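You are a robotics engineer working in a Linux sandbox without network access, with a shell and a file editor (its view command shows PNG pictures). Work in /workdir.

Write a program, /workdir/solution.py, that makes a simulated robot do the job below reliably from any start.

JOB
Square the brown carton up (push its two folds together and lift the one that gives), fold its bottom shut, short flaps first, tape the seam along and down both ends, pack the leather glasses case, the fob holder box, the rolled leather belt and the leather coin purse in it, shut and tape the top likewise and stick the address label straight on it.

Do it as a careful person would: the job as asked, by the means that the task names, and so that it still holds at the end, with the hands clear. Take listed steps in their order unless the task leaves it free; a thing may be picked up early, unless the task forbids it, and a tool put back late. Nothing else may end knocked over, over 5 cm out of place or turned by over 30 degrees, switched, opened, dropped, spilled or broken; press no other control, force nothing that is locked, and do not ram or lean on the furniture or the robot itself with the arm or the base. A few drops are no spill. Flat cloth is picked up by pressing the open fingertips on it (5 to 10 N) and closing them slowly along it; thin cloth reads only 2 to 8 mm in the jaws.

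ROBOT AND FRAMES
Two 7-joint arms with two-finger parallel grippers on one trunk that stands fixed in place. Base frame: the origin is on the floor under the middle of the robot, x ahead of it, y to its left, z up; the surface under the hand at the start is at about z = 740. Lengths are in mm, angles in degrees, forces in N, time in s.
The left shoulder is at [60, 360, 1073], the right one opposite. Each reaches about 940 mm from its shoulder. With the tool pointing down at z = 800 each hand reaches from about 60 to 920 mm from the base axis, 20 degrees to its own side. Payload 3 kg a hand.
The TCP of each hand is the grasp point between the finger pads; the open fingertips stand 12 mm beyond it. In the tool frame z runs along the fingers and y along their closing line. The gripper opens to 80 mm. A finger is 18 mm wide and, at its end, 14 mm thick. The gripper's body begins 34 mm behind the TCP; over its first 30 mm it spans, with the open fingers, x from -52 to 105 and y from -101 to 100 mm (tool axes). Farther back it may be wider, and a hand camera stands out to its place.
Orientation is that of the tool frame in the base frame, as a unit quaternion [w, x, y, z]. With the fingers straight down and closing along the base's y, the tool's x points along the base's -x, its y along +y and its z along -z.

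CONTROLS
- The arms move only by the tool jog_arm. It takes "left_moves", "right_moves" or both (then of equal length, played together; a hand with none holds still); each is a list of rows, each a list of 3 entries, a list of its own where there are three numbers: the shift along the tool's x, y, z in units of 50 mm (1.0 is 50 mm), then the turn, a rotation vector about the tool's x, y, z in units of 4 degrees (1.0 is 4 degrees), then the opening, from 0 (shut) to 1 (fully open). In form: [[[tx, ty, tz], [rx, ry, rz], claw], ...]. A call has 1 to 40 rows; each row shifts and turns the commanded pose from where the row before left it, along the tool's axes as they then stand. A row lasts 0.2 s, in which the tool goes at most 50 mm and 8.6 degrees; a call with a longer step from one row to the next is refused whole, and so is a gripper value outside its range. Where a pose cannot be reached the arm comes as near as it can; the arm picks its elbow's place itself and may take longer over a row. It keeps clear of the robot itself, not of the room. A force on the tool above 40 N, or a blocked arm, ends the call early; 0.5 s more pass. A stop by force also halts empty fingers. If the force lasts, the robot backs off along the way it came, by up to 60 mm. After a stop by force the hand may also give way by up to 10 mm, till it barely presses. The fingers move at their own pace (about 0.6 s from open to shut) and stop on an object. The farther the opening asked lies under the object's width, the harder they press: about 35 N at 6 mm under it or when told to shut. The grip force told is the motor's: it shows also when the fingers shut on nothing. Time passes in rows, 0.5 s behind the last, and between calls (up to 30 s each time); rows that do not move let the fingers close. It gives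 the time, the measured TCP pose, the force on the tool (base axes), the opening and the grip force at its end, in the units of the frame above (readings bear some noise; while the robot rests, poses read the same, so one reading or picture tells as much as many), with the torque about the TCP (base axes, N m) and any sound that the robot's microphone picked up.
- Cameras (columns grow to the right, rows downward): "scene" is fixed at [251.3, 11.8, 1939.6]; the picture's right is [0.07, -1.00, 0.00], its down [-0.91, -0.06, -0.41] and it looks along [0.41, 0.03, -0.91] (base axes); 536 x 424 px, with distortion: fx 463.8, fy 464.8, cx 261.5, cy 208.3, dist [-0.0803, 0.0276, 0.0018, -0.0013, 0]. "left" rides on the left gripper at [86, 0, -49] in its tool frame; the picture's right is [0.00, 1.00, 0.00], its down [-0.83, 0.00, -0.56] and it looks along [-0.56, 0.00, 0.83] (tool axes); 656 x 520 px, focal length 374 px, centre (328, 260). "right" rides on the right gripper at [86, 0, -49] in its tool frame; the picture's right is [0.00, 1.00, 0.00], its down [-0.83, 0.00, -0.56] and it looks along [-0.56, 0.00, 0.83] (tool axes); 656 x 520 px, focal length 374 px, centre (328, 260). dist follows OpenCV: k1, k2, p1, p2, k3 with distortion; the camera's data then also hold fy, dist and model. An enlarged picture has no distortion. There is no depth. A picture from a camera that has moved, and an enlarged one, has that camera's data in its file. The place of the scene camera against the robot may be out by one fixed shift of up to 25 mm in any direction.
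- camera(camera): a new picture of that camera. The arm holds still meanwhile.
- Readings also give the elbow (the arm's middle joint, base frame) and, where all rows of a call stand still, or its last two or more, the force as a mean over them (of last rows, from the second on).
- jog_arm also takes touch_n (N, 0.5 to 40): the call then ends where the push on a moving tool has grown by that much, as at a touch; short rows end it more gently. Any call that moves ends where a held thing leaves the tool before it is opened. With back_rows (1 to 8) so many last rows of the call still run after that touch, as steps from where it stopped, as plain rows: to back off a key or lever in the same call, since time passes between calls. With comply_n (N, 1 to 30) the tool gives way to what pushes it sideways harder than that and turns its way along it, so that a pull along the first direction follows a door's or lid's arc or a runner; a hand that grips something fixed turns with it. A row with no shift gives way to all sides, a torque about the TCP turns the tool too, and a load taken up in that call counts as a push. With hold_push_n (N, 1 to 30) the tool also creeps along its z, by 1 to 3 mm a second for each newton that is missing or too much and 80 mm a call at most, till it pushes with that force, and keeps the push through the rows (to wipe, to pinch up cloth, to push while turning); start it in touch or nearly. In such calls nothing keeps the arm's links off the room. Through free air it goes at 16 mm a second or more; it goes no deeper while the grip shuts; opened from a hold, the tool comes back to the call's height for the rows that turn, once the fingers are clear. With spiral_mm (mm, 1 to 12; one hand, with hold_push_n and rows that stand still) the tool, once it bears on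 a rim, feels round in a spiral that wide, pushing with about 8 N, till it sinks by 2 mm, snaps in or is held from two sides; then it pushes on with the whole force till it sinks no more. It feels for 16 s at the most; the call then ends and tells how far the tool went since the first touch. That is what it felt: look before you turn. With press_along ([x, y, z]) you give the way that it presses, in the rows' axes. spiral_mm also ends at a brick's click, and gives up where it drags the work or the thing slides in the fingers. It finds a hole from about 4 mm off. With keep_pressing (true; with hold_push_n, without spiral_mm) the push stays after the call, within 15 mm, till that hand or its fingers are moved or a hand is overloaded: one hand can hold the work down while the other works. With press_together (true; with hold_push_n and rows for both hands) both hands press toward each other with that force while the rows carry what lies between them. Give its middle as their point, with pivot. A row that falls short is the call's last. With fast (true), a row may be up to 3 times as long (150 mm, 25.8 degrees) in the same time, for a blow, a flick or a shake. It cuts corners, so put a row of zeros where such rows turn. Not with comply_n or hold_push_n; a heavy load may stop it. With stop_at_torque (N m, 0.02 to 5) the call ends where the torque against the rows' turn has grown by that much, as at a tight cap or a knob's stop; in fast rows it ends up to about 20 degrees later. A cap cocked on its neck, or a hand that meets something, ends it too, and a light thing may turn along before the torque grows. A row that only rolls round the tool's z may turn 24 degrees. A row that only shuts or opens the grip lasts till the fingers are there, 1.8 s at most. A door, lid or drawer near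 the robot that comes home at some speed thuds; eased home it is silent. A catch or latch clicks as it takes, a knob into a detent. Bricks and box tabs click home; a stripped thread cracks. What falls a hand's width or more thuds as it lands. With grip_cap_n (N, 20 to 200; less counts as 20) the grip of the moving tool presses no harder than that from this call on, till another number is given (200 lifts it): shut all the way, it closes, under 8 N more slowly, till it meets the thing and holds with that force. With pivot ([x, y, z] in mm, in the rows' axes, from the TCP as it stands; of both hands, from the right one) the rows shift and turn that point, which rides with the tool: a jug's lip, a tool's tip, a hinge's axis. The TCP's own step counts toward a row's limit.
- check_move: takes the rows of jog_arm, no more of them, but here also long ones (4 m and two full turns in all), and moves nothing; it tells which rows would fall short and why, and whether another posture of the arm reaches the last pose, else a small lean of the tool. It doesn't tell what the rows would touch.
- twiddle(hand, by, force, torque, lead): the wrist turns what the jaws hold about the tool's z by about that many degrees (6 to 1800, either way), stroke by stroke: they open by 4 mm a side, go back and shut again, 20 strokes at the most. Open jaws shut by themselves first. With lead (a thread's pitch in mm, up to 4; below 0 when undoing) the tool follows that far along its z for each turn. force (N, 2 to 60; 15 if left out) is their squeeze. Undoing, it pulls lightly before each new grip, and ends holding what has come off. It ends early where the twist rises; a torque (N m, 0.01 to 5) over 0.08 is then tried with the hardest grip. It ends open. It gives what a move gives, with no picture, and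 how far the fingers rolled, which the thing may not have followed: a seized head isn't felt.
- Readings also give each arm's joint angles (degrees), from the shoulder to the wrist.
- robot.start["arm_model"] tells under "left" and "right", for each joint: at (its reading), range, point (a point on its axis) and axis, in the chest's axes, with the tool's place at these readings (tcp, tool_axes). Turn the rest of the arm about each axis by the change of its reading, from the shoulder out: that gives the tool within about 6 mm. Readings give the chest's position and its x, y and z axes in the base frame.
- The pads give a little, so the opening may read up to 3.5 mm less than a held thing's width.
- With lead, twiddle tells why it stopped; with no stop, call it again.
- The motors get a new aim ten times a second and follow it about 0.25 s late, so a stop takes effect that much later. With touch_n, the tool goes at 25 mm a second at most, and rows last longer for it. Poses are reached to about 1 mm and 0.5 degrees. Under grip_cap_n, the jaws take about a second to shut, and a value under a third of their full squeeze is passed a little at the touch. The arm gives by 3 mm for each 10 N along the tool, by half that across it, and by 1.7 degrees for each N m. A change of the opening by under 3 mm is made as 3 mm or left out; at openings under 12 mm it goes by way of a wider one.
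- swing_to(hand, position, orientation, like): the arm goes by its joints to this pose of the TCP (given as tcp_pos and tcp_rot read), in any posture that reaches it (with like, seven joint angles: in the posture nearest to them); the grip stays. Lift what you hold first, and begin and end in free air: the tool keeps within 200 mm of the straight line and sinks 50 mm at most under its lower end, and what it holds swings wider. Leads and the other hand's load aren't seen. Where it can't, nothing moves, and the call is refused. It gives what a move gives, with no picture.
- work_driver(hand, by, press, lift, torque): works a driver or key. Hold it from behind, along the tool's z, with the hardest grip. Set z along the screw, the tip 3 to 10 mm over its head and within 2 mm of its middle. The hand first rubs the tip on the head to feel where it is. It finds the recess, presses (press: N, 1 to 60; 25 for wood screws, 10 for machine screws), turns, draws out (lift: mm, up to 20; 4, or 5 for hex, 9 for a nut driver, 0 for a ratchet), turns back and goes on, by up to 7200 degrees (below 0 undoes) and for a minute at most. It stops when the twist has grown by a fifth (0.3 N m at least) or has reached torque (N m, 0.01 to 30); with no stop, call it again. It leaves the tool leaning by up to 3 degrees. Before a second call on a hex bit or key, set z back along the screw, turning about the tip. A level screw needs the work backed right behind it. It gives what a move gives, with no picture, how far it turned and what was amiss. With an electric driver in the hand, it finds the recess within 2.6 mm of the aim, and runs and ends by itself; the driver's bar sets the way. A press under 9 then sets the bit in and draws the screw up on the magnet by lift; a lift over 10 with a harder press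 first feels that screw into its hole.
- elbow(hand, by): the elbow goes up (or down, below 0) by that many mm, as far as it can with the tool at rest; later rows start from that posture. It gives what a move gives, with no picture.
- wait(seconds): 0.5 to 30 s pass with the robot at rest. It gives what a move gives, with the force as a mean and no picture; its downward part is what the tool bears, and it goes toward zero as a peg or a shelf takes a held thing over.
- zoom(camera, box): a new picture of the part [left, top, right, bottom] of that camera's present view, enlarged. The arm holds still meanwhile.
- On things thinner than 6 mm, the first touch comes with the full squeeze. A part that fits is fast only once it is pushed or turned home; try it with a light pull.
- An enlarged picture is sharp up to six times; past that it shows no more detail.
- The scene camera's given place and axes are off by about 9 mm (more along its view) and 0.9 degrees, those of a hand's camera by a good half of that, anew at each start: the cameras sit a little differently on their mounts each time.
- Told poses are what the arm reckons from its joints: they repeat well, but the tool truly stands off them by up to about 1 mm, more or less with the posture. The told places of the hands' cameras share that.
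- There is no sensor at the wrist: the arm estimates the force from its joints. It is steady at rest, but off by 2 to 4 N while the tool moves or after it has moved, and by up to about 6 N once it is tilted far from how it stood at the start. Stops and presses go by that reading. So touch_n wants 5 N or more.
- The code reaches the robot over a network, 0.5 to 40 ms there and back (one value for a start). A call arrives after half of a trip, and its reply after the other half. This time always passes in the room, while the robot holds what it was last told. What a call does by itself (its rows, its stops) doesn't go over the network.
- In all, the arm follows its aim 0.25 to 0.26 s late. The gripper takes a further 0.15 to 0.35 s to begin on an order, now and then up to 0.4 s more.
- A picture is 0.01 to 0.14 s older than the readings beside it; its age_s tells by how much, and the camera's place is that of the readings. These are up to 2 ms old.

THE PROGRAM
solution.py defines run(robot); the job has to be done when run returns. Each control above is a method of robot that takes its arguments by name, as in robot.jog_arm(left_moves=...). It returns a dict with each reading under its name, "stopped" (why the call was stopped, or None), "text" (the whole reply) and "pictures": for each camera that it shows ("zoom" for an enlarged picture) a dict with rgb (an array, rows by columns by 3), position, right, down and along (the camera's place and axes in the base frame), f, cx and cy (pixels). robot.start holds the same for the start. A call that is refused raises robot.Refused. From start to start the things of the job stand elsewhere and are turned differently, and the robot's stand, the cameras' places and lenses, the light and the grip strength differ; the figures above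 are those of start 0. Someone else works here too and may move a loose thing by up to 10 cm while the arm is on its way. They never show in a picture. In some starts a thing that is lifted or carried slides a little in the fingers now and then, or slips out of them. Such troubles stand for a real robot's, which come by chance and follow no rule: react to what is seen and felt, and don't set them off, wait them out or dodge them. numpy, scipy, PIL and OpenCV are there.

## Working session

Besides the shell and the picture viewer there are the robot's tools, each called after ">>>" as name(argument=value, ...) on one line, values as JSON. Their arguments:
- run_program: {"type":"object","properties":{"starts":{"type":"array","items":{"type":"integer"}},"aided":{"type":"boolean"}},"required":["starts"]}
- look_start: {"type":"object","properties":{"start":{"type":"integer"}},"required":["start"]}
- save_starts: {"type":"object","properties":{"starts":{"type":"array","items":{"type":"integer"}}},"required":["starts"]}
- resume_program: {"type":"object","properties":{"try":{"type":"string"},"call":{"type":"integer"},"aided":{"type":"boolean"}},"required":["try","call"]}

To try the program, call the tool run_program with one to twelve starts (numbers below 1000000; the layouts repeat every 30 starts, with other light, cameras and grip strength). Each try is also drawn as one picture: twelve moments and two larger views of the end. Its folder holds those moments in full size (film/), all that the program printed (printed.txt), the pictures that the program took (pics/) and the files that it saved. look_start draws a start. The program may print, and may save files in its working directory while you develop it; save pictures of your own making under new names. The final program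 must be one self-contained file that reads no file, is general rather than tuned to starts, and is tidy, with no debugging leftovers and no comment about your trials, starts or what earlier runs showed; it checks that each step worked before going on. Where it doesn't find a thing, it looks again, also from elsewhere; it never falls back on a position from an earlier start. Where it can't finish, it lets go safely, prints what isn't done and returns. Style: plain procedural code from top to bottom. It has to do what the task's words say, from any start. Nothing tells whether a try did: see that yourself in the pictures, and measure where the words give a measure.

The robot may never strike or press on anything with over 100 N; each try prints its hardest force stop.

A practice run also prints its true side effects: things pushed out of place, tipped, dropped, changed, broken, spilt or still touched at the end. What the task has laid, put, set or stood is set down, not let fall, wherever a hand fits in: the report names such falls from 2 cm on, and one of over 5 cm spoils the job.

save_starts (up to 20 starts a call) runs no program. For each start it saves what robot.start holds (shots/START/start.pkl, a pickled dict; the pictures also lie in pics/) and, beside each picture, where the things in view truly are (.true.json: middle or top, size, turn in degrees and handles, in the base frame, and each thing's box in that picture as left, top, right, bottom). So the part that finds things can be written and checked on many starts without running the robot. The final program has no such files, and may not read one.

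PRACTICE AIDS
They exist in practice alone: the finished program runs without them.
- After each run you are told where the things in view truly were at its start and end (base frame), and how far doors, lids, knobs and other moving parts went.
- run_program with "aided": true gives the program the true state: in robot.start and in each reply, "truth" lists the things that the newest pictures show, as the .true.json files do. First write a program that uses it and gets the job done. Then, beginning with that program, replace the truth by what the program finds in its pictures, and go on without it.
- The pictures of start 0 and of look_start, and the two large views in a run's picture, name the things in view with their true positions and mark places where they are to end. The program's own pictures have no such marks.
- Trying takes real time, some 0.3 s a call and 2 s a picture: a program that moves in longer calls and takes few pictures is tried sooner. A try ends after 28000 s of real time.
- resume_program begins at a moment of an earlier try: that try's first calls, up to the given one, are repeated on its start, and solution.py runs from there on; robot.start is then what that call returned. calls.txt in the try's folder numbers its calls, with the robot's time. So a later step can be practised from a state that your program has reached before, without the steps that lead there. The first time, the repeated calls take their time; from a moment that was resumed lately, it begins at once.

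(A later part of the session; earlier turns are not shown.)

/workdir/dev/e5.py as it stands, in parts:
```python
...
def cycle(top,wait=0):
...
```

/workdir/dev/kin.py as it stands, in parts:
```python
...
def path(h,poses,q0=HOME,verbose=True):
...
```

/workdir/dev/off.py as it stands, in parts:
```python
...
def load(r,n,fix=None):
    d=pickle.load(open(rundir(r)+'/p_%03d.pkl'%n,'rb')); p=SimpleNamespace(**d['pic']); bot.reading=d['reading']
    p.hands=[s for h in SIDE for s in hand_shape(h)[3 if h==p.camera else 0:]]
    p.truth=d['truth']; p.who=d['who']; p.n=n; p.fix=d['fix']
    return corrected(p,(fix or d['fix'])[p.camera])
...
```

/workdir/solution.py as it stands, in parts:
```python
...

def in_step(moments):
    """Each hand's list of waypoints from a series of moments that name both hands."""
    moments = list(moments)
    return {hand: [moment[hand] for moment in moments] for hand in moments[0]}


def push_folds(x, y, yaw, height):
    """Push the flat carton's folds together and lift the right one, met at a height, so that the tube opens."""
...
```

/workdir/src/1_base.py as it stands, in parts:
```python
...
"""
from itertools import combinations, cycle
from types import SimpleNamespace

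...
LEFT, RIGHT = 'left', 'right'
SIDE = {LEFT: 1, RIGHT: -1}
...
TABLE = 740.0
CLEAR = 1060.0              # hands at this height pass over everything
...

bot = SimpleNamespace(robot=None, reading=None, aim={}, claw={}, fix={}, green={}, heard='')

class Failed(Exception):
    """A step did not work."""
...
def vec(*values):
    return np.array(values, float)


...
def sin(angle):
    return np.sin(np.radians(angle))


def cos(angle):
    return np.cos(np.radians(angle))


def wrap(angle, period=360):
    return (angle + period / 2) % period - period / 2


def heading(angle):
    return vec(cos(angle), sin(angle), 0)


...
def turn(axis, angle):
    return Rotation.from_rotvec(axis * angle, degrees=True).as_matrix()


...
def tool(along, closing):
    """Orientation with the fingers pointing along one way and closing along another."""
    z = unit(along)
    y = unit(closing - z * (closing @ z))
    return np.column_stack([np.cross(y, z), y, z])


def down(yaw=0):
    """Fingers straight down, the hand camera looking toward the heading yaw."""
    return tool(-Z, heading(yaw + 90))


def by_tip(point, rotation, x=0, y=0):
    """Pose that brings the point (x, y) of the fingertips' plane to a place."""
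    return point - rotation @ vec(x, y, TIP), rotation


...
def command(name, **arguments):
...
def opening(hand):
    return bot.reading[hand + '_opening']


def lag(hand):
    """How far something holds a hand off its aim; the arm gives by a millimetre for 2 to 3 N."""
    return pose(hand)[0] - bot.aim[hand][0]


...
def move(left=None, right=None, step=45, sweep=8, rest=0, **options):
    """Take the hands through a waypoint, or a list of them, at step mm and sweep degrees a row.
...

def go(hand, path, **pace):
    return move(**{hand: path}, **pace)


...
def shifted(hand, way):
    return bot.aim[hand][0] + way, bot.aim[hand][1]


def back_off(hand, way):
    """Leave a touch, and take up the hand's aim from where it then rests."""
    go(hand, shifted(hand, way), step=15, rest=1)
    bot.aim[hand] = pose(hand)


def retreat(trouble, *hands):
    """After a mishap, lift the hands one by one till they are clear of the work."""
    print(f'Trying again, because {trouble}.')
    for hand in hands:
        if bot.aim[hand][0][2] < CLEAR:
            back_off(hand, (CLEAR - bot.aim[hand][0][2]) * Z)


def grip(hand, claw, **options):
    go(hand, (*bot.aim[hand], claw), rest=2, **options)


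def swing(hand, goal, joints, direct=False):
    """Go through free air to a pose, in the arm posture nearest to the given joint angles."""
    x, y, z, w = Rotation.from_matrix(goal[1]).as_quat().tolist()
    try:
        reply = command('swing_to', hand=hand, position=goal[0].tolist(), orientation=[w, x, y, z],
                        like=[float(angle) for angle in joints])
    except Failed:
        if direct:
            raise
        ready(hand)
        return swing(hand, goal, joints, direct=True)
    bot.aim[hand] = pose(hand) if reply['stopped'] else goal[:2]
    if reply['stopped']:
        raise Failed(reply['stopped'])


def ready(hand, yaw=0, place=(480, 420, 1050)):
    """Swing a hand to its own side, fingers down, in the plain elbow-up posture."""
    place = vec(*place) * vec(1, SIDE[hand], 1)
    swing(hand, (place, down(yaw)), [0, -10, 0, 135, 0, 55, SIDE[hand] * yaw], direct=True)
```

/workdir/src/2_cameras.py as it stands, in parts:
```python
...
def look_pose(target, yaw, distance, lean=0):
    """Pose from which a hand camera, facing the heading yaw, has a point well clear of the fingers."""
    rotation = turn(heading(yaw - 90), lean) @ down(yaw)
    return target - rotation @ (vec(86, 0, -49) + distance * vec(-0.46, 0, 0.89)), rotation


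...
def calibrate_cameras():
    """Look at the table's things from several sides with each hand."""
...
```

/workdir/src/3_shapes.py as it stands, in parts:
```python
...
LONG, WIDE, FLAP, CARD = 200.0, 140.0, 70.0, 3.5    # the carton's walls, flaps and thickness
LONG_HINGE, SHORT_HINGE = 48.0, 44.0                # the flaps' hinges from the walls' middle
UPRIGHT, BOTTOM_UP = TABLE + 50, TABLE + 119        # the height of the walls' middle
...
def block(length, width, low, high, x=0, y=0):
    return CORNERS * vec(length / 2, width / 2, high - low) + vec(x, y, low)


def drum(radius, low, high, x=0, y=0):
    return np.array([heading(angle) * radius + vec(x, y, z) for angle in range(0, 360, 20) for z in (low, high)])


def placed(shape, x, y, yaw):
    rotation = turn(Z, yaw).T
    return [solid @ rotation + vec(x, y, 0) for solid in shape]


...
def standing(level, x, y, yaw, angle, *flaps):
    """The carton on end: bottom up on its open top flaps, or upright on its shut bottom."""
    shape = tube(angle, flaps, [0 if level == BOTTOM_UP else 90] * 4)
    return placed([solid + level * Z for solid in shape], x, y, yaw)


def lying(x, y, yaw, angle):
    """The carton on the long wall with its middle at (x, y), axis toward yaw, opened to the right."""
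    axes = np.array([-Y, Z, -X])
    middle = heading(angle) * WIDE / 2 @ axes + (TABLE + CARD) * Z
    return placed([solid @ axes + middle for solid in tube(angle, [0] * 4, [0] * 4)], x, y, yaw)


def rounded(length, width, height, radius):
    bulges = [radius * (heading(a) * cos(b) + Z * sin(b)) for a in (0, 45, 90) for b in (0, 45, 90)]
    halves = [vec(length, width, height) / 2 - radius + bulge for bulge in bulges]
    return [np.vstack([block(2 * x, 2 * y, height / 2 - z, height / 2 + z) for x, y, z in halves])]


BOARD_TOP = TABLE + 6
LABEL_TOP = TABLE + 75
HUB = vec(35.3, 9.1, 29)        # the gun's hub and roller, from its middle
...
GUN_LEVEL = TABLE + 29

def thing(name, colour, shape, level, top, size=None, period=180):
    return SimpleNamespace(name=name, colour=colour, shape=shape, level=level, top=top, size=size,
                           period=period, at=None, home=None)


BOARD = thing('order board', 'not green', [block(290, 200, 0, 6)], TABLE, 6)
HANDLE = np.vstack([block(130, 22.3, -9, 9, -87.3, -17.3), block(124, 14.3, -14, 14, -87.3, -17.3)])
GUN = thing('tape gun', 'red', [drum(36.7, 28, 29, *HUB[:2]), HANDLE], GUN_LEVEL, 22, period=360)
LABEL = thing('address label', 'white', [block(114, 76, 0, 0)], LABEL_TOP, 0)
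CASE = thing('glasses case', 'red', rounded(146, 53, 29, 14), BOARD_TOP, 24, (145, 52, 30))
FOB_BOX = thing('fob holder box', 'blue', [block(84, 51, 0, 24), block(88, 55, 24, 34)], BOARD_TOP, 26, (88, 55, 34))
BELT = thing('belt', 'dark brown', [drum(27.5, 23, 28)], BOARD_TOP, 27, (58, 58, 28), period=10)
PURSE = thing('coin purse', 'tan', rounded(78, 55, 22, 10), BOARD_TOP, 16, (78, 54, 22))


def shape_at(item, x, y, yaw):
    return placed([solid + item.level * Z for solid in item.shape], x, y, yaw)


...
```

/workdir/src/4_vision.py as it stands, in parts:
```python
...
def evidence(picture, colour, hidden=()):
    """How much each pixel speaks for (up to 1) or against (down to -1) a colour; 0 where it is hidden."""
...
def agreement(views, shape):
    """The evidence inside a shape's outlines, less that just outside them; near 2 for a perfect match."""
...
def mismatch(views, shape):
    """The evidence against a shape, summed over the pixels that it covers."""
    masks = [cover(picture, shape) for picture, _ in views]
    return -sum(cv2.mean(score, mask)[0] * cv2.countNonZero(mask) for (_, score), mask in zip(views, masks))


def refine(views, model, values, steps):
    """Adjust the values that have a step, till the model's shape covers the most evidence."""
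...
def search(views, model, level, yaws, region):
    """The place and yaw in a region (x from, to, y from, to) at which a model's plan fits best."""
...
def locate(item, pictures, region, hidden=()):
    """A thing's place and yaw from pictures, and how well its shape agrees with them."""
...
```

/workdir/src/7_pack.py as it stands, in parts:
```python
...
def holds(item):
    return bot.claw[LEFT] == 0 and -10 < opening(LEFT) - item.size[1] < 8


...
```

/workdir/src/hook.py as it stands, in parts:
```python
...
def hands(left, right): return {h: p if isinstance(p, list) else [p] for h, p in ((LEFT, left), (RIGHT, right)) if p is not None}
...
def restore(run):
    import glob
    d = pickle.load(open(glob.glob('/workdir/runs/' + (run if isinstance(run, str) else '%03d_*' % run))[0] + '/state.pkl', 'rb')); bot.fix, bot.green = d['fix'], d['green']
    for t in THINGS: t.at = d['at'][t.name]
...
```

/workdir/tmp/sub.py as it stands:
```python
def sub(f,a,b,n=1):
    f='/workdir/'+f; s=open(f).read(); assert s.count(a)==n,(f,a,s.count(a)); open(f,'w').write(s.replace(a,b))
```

```bash
cd /workdir; sed -n 148,154p runs/098_start0/calls.txt; sed -n 132,139p runs/100_start2/calls.txt; grep -B8 -A6 14824 runs/100_*/log.txt | cut -c1-190; ls runs/100_start2/ | grep -v p_; grep -c "tape gun" runs/09[6-9]*/log.txt runs/100*/log.txt
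```

```text
148 312.5 s camera
149 313.6 s jog_arm
150 315.7 s jog_arm
151 317.2 s jog_arm
152 317.2 s camera
153 318.5 s jog_arm
154 318.5 s zoom
132 311.7 s jog_arm
133 314.0 s jog_arm
134 315.5 s jog_arm
135 315.5 s camera
136 317.6 s jog_arm
137 320.0 s jog_arm
138 323.9 s jog_arm
139 323.9 s zoom
runs/100_start6/log.txt-  ! 145 ["stopped in row 14 (right hand): touch; the commanded pose now lies on the row's line, as far along as the tool got"]
runs/100_start6/log.txt-145 put_gun_back:952 r (689 -267 769) e(0 0 0) F(2 -2 -3) o22 
runs/100_start6/log.txt-  see 151 tape gun [ 727.5 -248.6   -0.2] q1.8 err [-37.5 -59.6   1.8]
runs/100_start6/log.txt-  see 156 standing [642 -86   4  88  53  89  40  82] q1.6 err [-1.1  0.1] yaw 0.2 ang 88 bb=52 fb=40 lb=88 rb=88
runs/100_start6/log.txt-  see 161 tape gun [ 727.6 -248.    -0. ] q1.8 err [-37.4 -59.    2. ]
runs/100_start6/log.txt-  see 163 tape gun [ 728.  -249.1   -0. ] q1.8 err [ 0.  -1.1 -0. ]
runs/100_start6/log.txt-  see 165 tape gun [ 728.  -248.6   -0.1] q1.8 err [ 0.  -0.6 -0.1]
runs/100_start6/log.txt-174 lay_tape:990 l (580 -95 936) e(1 -5 22) F(-3 -1 37) o19 
runs/100_start6/log.txt:  slip 176 14824
runs/100_start6/log.txt-RETRY 176 the tape gun slid in the fingers
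runs/100_start6/log.txt-  ## 177 retry176 @637,-29,859 y-172.0 t90 bbf=52 bw=90 fbf=73 ftf=2 lbf=88 rbf=88
runs/100_start6/log.txt-  ! 181 ['stopped in row 21 (right hand): the force on the tool passed its limit at 46 N (the readings are from after the stop); the commanded pose is now the measure
runs/100_start6/log.txt-  FAIL put_gun_back:950 [  -3   23    9  129  -28    4 -147] [ 665.5 -263.2  880.5] F [ 1.2 -1.9  2.3]
runs/100_start6/log.txt-RETRY 181 stopped in row 21 (right hand): the force on the tool passed its limit at 46 N (the readin
runs/100_start6/log.txt-  ## 182 retry181 @618,-43,859 y-179.0 t90 bbf=72 bw=90 fbf=42 lbf=88 rbf=88
calls.txt
film
film.png
log.txt
pics
printed.txt
s_fail.png
s_retry138.png
s_retry148.png
s_retry157.png
s_retry166.png
s_retry175.png
s_retry184.png
s_retry193.png
solution.py
state.pkl
runs/096_start0/log.txt:1
runs/096_start1/log.txt:4
runs/096_start6/log.txt:4
runs/096_start9/log.txt:4
runs/097_start0/log.txt:0
runs/098_start0/log.txt:4
runs/098_start2/log.txt:4
runs/098_start3/log.txt:4
runs/098_start6/log.txt:7
runs/098_start7/log.txt:4
runs/099_start2/log.txt:0
runs/100_start0/log.txt:12
runs/100_start17/log.txt:31
runs/100_start2/log.txt:29
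runs/100_start6/log.txt:9
```

View /workdir/runs/100_start2/s_retry138.png

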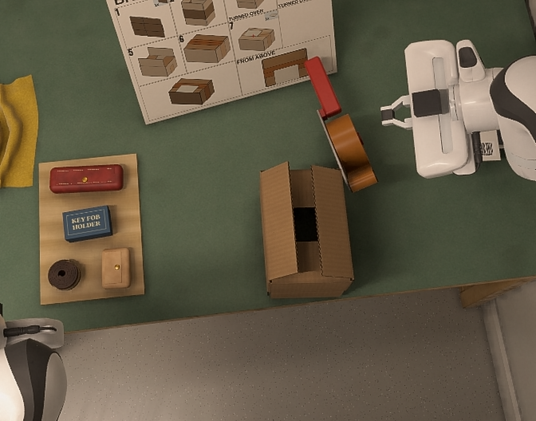

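```bash
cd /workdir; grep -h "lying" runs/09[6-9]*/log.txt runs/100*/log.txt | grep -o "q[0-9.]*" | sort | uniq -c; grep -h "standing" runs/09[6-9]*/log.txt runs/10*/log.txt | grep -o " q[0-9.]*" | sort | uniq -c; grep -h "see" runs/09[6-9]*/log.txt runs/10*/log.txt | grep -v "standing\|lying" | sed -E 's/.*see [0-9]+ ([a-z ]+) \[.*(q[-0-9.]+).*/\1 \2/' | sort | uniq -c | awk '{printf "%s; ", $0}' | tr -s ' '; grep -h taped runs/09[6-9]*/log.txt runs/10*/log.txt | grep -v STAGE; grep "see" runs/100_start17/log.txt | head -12
```

```text
      6 q1.5
     23 q1.6
      5 q1.7
      7 q1.8
      4  q1.4
     23  q1.5
     60  q1.6
     17  q1.7
 1 address label q1.5; 2 address label q1.6; 2 address label q1.7; 2 address label q1.8; 1 belt q1.2; 2 belt q1.4; 7 belt q1.6; 5 belt q1.7; 1 coin purse q1.1; 4 coin purse q1.2; 3 coin purse q1.4; 4 coin purse q1.5; 3 coin purse q1.6; 3 fob holder box q1.5; 4 fob holder box q1.6; 2 fob holder box q1.7; 6 fob holder box q1.8; 2 glasses case q1.5; 1 glasses case q1.6; 9 glasses case q1.7; 12 glasses case q1.8; 1 order board q1.6; 1 order board q1.7; 11 order board q1.8; 18 tape gun q0.0; 7 tape gun q1.5; 6 tape gun q1.6; 11 tape gun q1.7; 65 tape gun q1.8;   taped 172 False [72 69 69 70 70 71 73 73 73 73 69 69 63  0  0  0]
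  taped 172 True [68 66 63 61 65 67 65 68 69 72 67 58 59 94 91 95]
  taped 172 True [69 67 66 72 74 75 77 75 76 76 74 72 69 86 86 85]
  taped 174 True [68 66 65 68 68 70 72 73 73 69 71 66 64 88 91 91]
  taped 187 True [65 62 61 63 62 65 67 68 69 69 70 68 69 93 95 93]
  taped 174 True [70 67 64 61 63 65 68 69 68 73 66 67 66 93 91 89]
  taped 361 True [65 62 62 61 64 67 67 68 65 67 72 64 73 92 90 87]
  taped 174 True [70 67 65 68 69 71 72 71 72 71 72 69 67 88 83 83]
  taped 341 True [63 62 58 61 63 66 69 70 67 68 62 59 57 86 86  2]
  taped 525 True [65 64 61 61 64 66 69 70 67 65 68 67 63 87 84 83]
  see 28 order board [729.9 347.3   1.3] q1.6 err [-0.1  0.3  0.3]
  see 28 tape gun [ 739.6 -249.6    0.1] q1.5 err [-0.4  0.4  0.1]
  see 33 lying [728.6 100.7 -16.7   3.1] q1.7 err [-1.4 -1.3  0.3  1.1]
  see 43 lying [614.5 103.5  -0.3   3.6] q1.6 err [-115.5    1.5   16.7    1.6]
  see 56 lying [614.1  98.8  -0.    5.2] q1.6 err [-115.9   -3.2   17.     2. ]
  see 70 lying [614.7  50.6  -0.4  30.2] q1.5 err [-115.3  -51.4   16.6    2. ]
  see 84 standing [643  -7 -90  36   0   0   0   1] q1.6 err [ 0.3 -0.9] yaw 0.3 ang 36
  see 100 standing [644  -2  39  98   0   1   0   0] q1.5 err [-0.6 -1.5] yaw -0.5 ang 98
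  see 112 standing [650 -37   0  91   4  -1   1  -1] q1.5 err [ 0.1 -1.4] yaw 0.3 ang 91
  see 135 standing [645 -60  -4  88  55  90  41  90] q1.6 err [-0.4 -0.4] yaw 0.1 ang 87 bb=52 fb=41 lb=88 rb=88
  see 140 tape gun [ 741.2 -250.3    0.4] q1.8 err [ 1.2 -0.3  0.4]
  see 142 tape gun [ 740.8 -250.4    0. ] q1.7 err [ 0.8 -0.4  0. ]
```

```bash
cd /workdir; cat > dev/replay.py <<'E'
"""offline replay of saved pictures: exec after paper.py; pics(run, *calls)"""
import pickle
def pic(run,n): return SimpleNamespace(**pickle.load(open('/workdir/runs/%s/p_%03d.pkl'%(run,n),'rb'))['pic'])
def use(run,*ns):
    global take,withdraw,swing,keep,log
    restore(run); it=cycle([pic(run,n) for n in ns])
    take=lambda h: next(it); withdraw=lambda:None; swing=lambda *a,**k:None; keep=lambda:None; log=print
E
python3 - <<'E'
exec(open('/workdir/dev/paper.py').read()); exec(open('/workdir/dev/replay.py').read())
import time
for ns in (32,33),(69,70),(83,84),(99,100),(134,135):
    use('100_start17',*ns)
    for f,a in (find_lying,(32,)),(find_standing,(BOTTOM_UP,vec(648,0,-90,36,0,0,0,0))),(find_standing,(UPRIGHT,vec(648,0,0,90,0,0,0,0))):
        t=time.time()
        try: f(*a)
        except Failed as e: print(ns,e,'%.2f'%bot.quality,'%.0fs'%(time.time()-t))
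E
```

```text
  see 0 lying [728.6 100.7 -16.7   3.1] q1.7
(32, 33) the standing carton was not found 0.34 6s
(32, 33) the standing carton was not found 0.58 8s
  see 0 lying [614.5  50.6  -0.4  30. ] q1.5
(69, 70) the standing carton was not found 0.59 8s
(69, 70) the standing carton was not found 0.45 7s
(83, 84) the lying carton was not found 0.46 1s
  see 0 standing [643  -7 -90  36   0   0   0   1] q1.6
(83, 84) the standing carton was not found 1.07 6s
(99, 100) the lying carton was not found 0.25 1s
  see 0 standing [644  -2  40  99   0   1   0   0] q1.5
(99, 100) the standing carton was not found 0.82 6s
(134, 135) the lying carton was not found 0.46 1s
  see 0 standing [644 -60  -4  88  54  39  43   8] q1.5
  see 0 standing [645 -60  -4  88   0  -2   1   0] q1.5
```

```bash
cd /workdir; cp -r src tmp/src_v1; python3 - <<'E'
import sys,re; sys.path.insert(0,'tmp')
from sub import sub
f='src/1_base.py'
sub(f,"from itertools import combinations, cycle\n","from contextlib import suppress\nfrom itertools import combinations, cycle\n")
sub(f,"bot = SimpleNamespace(robot=None, reading=None, aim={}, claw={}, fix={}, green={}, heard='')",
      "bot = SimpleNamespace(robot=None, reading=None, aim={}, claw={}, held={}, fix={}, green={}, heard='')")
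s=open(f).read()
a=s.index('def retreat'); b=s.index('def grip')
s=s[:a]+s[b:]
s=s.replace('''def swing(''','''def holds(hand):
    """Whether a hand still has the thing that it took."""
    item = bot.held[hand]
    return item is not None and 0.5 * item.width - 1 < opening(hand) < item.width + 8


def pinches_card(hand):
    return 1 < opening(hand) < 8


def swing(''')
s=s.replace('''def go(hand, path''','''def in_step(moments):
    """Each hand's list of waypoints from a series of moments that name both hands."""
    moments = list(moments)
    return {hand: [moment[hand] for moment in moments] for hand in moments[0]}


def go(hand, path''')
s=s.rstrip()+'''


def way_out(hand, height=CLEAR):
    """Waypoints up to a height and over to the hand's own side, where it opens unless it holds something."""
    (x, y, z), rotation = bot.aim[hand]
    z, side = max(z, height), SIDE[hand]
    return [(vec(x, y, z), rotation), (vec(min(x, 660), side * max(side * y, 240), z), rotation, 1 - holds(hand))]


def withdraw():
    move(way_out(LEFT), way_out(RIGHT))


def retreat():
    """Let go of any flap, and draw the hands out of the work one by one, wherever they are in it."""
    for hand in filter(pinches_card, SIDE):
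        grip(hand, 0.3)
    for hand in SIDE:
        place, rotation = bot.aim[hand]
        with suppress(Failed):
            if place[2] < 1100:
                back_off(hand, 40 * (Z if holds(hand) else -rotation[:, 2]))
        with suppress(Failed):
            go(hand, way_out(hand, CLEAR + 90 * holds(hand)), step=30)


'''
open(f,'w').write(s)

f='src/3_shapes.py'
sub(f,'''def thing(name, colour, shape, level, top, size=None, period=180):
    return SimpleNamespace(name=name, colour=colour, shape=shape, level=level, top=top, size=size,
                           period=period, at=None, home=None)
''','''def thing(name, colour, shape, level, top, width=0, height=0, period=180, least=1.0):
    """A thing's shape stands on its level and is widest at top above it; least is the agreement that finds it."""
    return SimpleNamespace(name=name, colour=colour, shape=shape, level=level, top=top, width=width, height=height,
                           period=period, least=least, at=None, home=None)
''')
s=open(f).read()
a=s.index("BOARD = thing("); b=s.index("def shape_at")
s=s[:a]+'''HANDLE = np.vstack([block(130, 22.3, -9, 9, -87.3, -17.3), block(124, 14.3, -14, 14, -87.3, -17.3)])
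BOARD = thing('order board', 'not green', [block(290, 200, 0, 6)], TABLE, 6)
GUN = thing('tape gun', 'red', [drum(36.7, 28, 29, *HUB[:2]), HANDLE], GUN_LEVEL, 22, 24, period=360)
LABEL = thing('address label', 'white', [block(114, 76, 0, 0)], LABEL_TOP, 0)
CASE = thing('glasses case', 'red', rounded(146, 53, 29, 14), BOARD_TOP, 24, 52, 30, least=0.7)
FOB_BOX = thing('fob holder box', 'blue', [block(84, 51, 0, 24), block(88, 55, 24, 34)], BOARD_TOP, 26, 55, 34, least=0.7)
BELT = thing('belt', 'dark brown', [drum(27.5, 23, 28)], BOARD_TOP, 27, 58, 28, period=10, least=0.7)
PURSE = thing('coin purse', 'tan', rounded(78, 55, 22, 10), BOARD_TOP, 16, 54, 22, least=0.7)
CARTON = SimpleNamespace(level=BOTTOM_UP, at=None)      # at: x, y, yaw, wall angle and the four upper flaps


'''+s[b:]
open(f,'w').write(s)

f='src/4_vision.py'
s=open(f).read().rstrip()+'''


def see(item, pictures, region, hidden=()):
    """Take up a thing's place, if the pictures show it in a region. Tells whether they do."""
    at, quality = locate(item, pictures, region, hidden)
    if quality > item.least:
        item.at = at
    return quality > item.least


def around(point, reach):
    return point[0] - reach, point[0] + reach, point[1] - reach, point[1] + reach


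def survey():
    """Set the cameras right, and find the order board and the tape gun."""
    pictures = calibrate_cameras()
    for item, hand, place in (BOARD, LEFT, vec(730, 340, TABLE)), (GUN, RIGHT, vec(730, -290, TABLE)):
        views = [picture for picture in pictures if picture.camera == hand]
        for yaw in 0, -60, 40:
            if see(item, views, around(place, 190)):
                break
            go(hand, look_pose(place, SIDE[hand] * yaw, 420), rest=1)
            views = [take(hand)]
        else:
            raise Failed(f'the {item.name} was not found')


'''
open(f,'w').write(s)
E
cat > src/5_erect.py <<'E'
# ---------------------------------------------------------------- looking at the carton

WORKPLACE = vec(648, -35, 0)        # where the carton stands, seam along x, while it is shut and taped


def carton_views(target, yaw):
    """Both hands look at the carton from their own sides."""
    withdraw()
    for hand, side in SIDE.items():
        swing(hand, look_pose(target, -side * yaw, 420), [20, 10, 0, 100, 0, 70, 20 - yaw])
    hidden = placed([block(296, 206, TABLE, TABLE + 40)], *BOARD.at)
    hidden += placed([drum(58, TABLE, TABLE + 60, *HUB[:2]), block(310, 60, TABLE, TABLE + 55, 0, -30)], *GUN.at)
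    return [(picture, evidence(picture, 'brown', hidden)) for picture in map(take, SIDE)]


def find_lying():
    """Place, yaw and opening angle of the carton where it lies; None if it is not seen lying."""
    for target, yaw in (vec(680, 0, 790), 65), (vec(700, 0, 830), 35):
        views = carton_views(target, yaw)
        fits = []
        for guess in 2, 32:
            rough = search(views, lambda *at: lying(*at, guess), TABLE + WIDE * sin(guess) * 0.6 + 8,
                           range(-60, 61, 10), (540, 900, -100, 260))
            values = refine(views, lying, (*rough, guess), (8, 8, 4, 3))
            fits.append((agreement(views, lying(*values)), values))
        quality, values = max(fits, key=lambda fit: fit[0])
        if quality > 1.1:
            return values
    return None


def find_standing(*guess):
    """Take up how the standing carton and its upper flaps are, starting from a guess or from how they were."""
    def model(*values):
        return standing(CARTON.level, *values)

    guess = guess or CARTON.at
    for yaw in 65, 35:
        views = carton_views(vec(*guess[:2], CARTON.level), yaw)
        for ways in [(0, 0)], [(x, y) for x in (-70, 0, 70) for y in (-70, 0, 70)]:
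            fits = [refine(views, model, (guess[0] + x, guess[1] + y, *guess[2:]), (20, 20, 10, 8, 0, 0, 0, 0))
                    for x, y in ways]
            values = max(fits, key=lambda fit: agreement(views, model(*fit)))
            for flap in np.eye(8)[[4, 6, 5, 7]]:
                folds = values @ flap, -60, -30, 0, 30, 60, 90
                values = min((values + flap * (fold - folds[0]) for fold in folds),
                             key=lambda other: round(mismatch(views, model(*other)) / 150))
            values = refine(views, model, values, (4, 4, 2, 2, 8, 8, 8, 8))
            values[2], values[4:] = wrap(values[2], 180), np.minimum(values[4:], 90)
            if agreement(views, model(*values)) > 1.2:
                CARTON.at = values
                return
    raise Failed('the standing carton was not found')


def long_flaps():
    return CARTON.at[[4, 6]]


def carton_axes(at=None):
    """The point under the carton's middle, and the directions along its seam and to the left of it."""
    x, y, yaw = (CARTON.at if at is None else at)[:3]
    return vec(x, y, 0), heading(yaw), heading(yaw + 90)


# ---------------------------------------------------------------- squaring the carton up

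def slide_flat(at, goal):
    """Press a fingertip of each hand on the flat carton and take it to a goal (x, y, yaw)."""
    def fingers(part, height):
        x, y, yaw = at + (goal - at) * part
        return {hand: (*by_tip(vec(x, y, TABLE + height + thick) + across * heading(yaw + 90),
                               down(-SIDE[hand] * 90)), 0)
                for hand, across, thick in ((LEFT, 82, 8), (RIGHT, -105, 12))}

    move(**fingers(0, 60))
    move(**fingers(0, 7), step=12)
    move(**fingers(0, -5), step=2, rest=1)
    move(**in_step(fingers(part, -5) for part in np.linspace(0.2, 1, 5)), step=12)
    move(**fingers(1, 60), step=20)


def push_folds(x, y, yaw, height):
    """Push the flat carton's folds together and lift the right one, met at a height, so that the tube opens."""
    ahead, left = heading(yaw), heading(yaw + 90)

    def fingers(angle, slide, press, lift=0):
        fixed = vec(x, y, TABLE + lift) - 12 * ahead + (LONG / 2 - slide) * left
        giving = fixed - (LONG + WIDE * cos(angle)) * left + (height + WIDE * (sin(angle) - sin(2))) * Z
        lean = np.interp(angle, [55, 78], [8, 18])
        return {LEFT: (*by_tip(fixed - press * left + (1.5 + 18 * sin(lean)) * Z,
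                               turn(ahead, -lean) @ down(yaw - 90), x=-9), 0),
                RIGHT: (*by_tip(giving + press * left, turn(ahead, 8) @ down(yaw + 90), x=-9), 0)}

    def arc(*angles):
        return in_step(fingers(angle, np.interp(angle, [10, 60], [0, 125]), np.interp(angle, [8, 12, 30], [8, 4, 1]))
                       for angle in angles)

    def squeeze():
        return (lag(LEFT) - lag(RIGHT)) @ left

    move(**fingers(2, 0, -10, 40))
    move(**fingers(2, 0, -10, 14), step=10)
    move(**in_step([fingers(2, 0, -10), fingers(2, 0, -4)]), step=2)
    move(**arc(2), step=1)
    move(**arc(3, 5, 8), step=3)
    if squeeze() > 6:
        move(**arc(12, 17, 22, 26, 31), step=6, sweep=2)
        if squeeze() < 9:
            move(**arc(*np.linspace(36, 78, 10)), step=6, sweep=2)
            move(**in_step(fingers(angle, np.interp(angle, [36, 60], [45, 125]), 0) for angle in range(72, 35, -6)),
                 step=8)
        else:
            move(**arc(26, 17, 8, 3), step=6)
    move(shifted(LEFT, 12 * left), shifted(RIGHT, -35 * left), step=6)


def stand_up(x, y, yaw, angle):
    """Pinch the upper bottom flap of the opened carton and tip the carton onto its far end."""
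    height = WIDE * sin(angle) + 1.5 * CARD
    hinge = vec(x, y, TABLE + height) - LONG_HINGE * heading(yaw) - WIDE / 2 * cos(angle) * heading(yaw + 90)
    goal = vec(WORKPLACE[0] + height / 2, 0, 0)

    def holding(tilt, part, lift, back=0):
        course = yaw * (1 - part)
        along = heading(course) * cos(tilt) - Z * sin(tilt)
        place = (hinge + (goal - hinge) * part) * vec(1, 1, 0)
        place[2] = TABLE + (2 * LONG_HINGE + FLAP) * sin(tilt) + height * cos(tilt) + lift
        return place - along * (FLAP - 15 + back), tool(along, np.cross(heading(course + 90), along))

    bend = 10
    bend_lift = hinge[2] - holding(bend, 0, 0)[0][2] + (FLAP - 15) * sin(bend)
    ready(LEFT)
    swing(RIGHT, holding(bend, 0, bend_lift + 130, 70), [54, 27, -6, 137, -126, 63, 78])
    go(RIGHT, (*holding(bend, 0, bend_lift - 5, 50), 0.55))
    go(RIGHT, holding(bend, 0, bend_lift - 3), step=12)
    grip(RIGHT, 0)
    if not pinches_card(RIGHT):
        raise Failed('the flap was missed')
    go(RIGHT, [holding(tilt, part, lift) for tilt, part, lift in
               ((12, 0, 8), (25, 0.1, 12), (40, 0.3, 12), (55, 0.5, 12), (70, 0.75, 12), (90, 1, 14))], step=15, sweep=4)
    go(RIGHT, holding(90, 1, -2), step=5, rest=2)
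    grip(RIGHT, 0.4)
    go(RIGHT, shifted(RIGHT, 60 * Z), step=15)


def erect_carton():
    """Bring the flat carton between the board and the tape gun, open it where it lies and stand it bottom up."""
    goal = vec(612, min(shape_at(BOARD, *BOARD.at)[0][:, 1].min() - 36, 200) - LONG / 2, 0)
    heights = cycle((8.4, 7.3, 9.5))
    for _ in range(8):
        values = find_lying()
        if values is None or values[3] > 16:
            break
        if (abs(values[:3] - goal) > (10, 6, 3)).any():
            slide_flat(values[:3], goal)
        else:
            push_folds(*values[:3], next(heights))
    else:
        raise Failed('the carton did not open')
    if values is not None:
        stand_up(*values)
    find_standing(WORKPLACE[0], 0, -90, 34, 0, 0, 0, 0)


def squeeze_standing():
    """Push the standing carton's two folds together, far beyond square, and hold them till the creases take."""
    x, y, yaw, angle = CARTON.at[:4]
    course = wrap(yaw + angle / 2 + 90, 180) - 90       # along the folds' bisector, to the right

    def fingers(now, part, gap, lift=0):
        middle = vec(x, y, 0) + (vec(WORKPLACE[0], 0, 0) - vec(x, y, 0)) * part + (BOTTOM_UP + 16 + lift) * Z
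        way = course + (-90 - course) * part
        diagonal = LONG * heading(way - now / 2) + WIDE * heading(way + now / 2)
        moment = {}
        for hand, side in SIDE.items():
            along = side * heading(way) * cos(10) - Z * sin(10)
            point = middle - side * (diagonal / 2 + (2 + gap) * heading(way))
            moment[hand] = (*by_tip(point, tool(along, np.cross(along, Z)), x=9), 0)
        return moment

    for hand in SIDE:
        ready(hand)
        swing(hand, fingers(angle, 0, 60, 170)[hand], [5, 42, -5, 104, 88, 82, 33])
    move(**fingers(angle, 0, 25))
    move(**fingers(angle, 0, 0), step=8)
    move(**in_step(fingers(now, min(1, (now - angle) / 30), 0) for now in np.linspace(angle, 135, 16)[1:]), step=4)
    command('wait', seconds=30)
    move(**in_step(fingers(now, 1, 0) for now in np.linspace(135, 80, 9)), step=6)
    move(**fingers(80, 1, 40), step=15)
    find_standing(WORKPLACE[0], 0, -138, 96, 0, 0, 0, 0)


def align():
    """Pinch both long flaps and set the open carton at the workplace, square and with its seam along x."""
    start = CARTON.at[:4]
    goal = vec(*WORKPLACE, 91.5 if CARTON.level == BOTTOM_UP else start[3])

    def pinch(part, height, claw):
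        x, y, yaw, angle = start + (goal - start) * part
        offset = heading(yaw + angle) * WIDE / 2 + heading(yaw + 90) * CARD / 2 + heading(yaw) * 55
        return {hand: (vec(x, y, CARTON.level + LONG_HINGE + FLAP - 18 + height) + side * offset, down(yaw), claw)
                for hand, side in SIDE.items()}

    withdraw()
    move(**pinch(0, 70, 0.5))
    move(**pinch(0, 0, 0.5), step=15)
    move(**pinch(0, 0, 0), rest=3)
    if not all(map(pinches_card, SIDE)):
        raise Failed('a flap was missed')
    move(**in_step([pinch(part, 3, 0) for part in np.linspace(0, 1, 9)] + [pinch(1, -1, 0)]), step=10, sweep=4, rest=1)
    move(**pinch(1, -1, 0.5), rest=2)
    move(**pinch(1, 70, 0.5), step=20)
    find_standing(*goal, *CARTON.at[4:])


def at_workplace():
    return (abs(CARTON.at[:3] - WORKPLACE) < (12, 15, 5)).all()


def square_carton():
    """Crease the standing tube so that it springs back to square, and set it at the workplace."""
    for _ in range(3):
        if CARTON.at[3] < 95:
            squeeze_standing()
    for _ in range(4):
        align()
        if at_workplace() and abs(CARTON.at[3] - 90.5) < 2.5:
            return
    raise Failed('the carton did not stay square')


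E
grep -n "standing" runs/09[6-9]*/log.txt runs/100*/log.txt | awk '{print $1,$3,$5,$6,$7,$8,$9,$10,$11,$12}' | grep -E " (99|100|11[0-9]|12[0-9]) " | cut -c6-80 | head -40
```

```text
096_start1/log.txt:27: 123 [647 -34 -3 87 42 90 45 89]
096_start6/log.txt:27: 123 [645 -29 -2 89 40 90 45 88]
096_start9/log.txt:27: 123 [647 -30 -3 87 41 90 45 88]
098_start0/log.txt:26: 100 [646 0 41 98 1 1 1 0]
098_start0/log.txt:27: 112 [648 -35 0 91 3 1 1 0]
098_start2/log.txt:22: 99 [649 -36 0 91 4 1 0 0]
098_start2/log.txt:30: 125 [645 -32 -4 88 40 88 46 85]
098_start3/log.txt:30: 100 [646 -2 41 98 0 3 2 0]
098_start3/log.txt:31: 112 [648 -38 0 89 5 1 -1 -1]
098_start6/log.txt:22: 99 [649 -35 0 91 2 1 1 0]
098_start6/log.txt:31: 125 [646 -30 -2 88 39 90 45 88]
098_start7/log.txt:21: 99 [649 -36 0 90 2 1 0 0]
098_start7/log.txt:29: 125 [649 -32 -4 87 40 89 45 90]
100_start0/log.txt:23: 99 [649 -34 0 91 3 1 1 0]
100_start0/log.txt:31: 122 [645 -59 -4 88 57 90 41 90]
100_start17/log.txt:27: 100 [644 -2 39 98 0 1 0 0]
100_start17/log.txt:28: 112 [650 -37 0 91 4 -1 1 -1]
100_start2/log.txt:22: 99 [650 -37 1 91 4 1 0 0]
100_start2/log.txt:30: 122 [643 -64 -3 88 56 89 41 90]
100_start6/log.txt:20: 87 [644 0 39 99 0 2 0 0]
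100_start6/log.txt:21: 99 [648 -36 0 90 3 0 0 0]
100_start6/log.txt:29: 122 [641 -62 -3 87 52 88 39 81]
```

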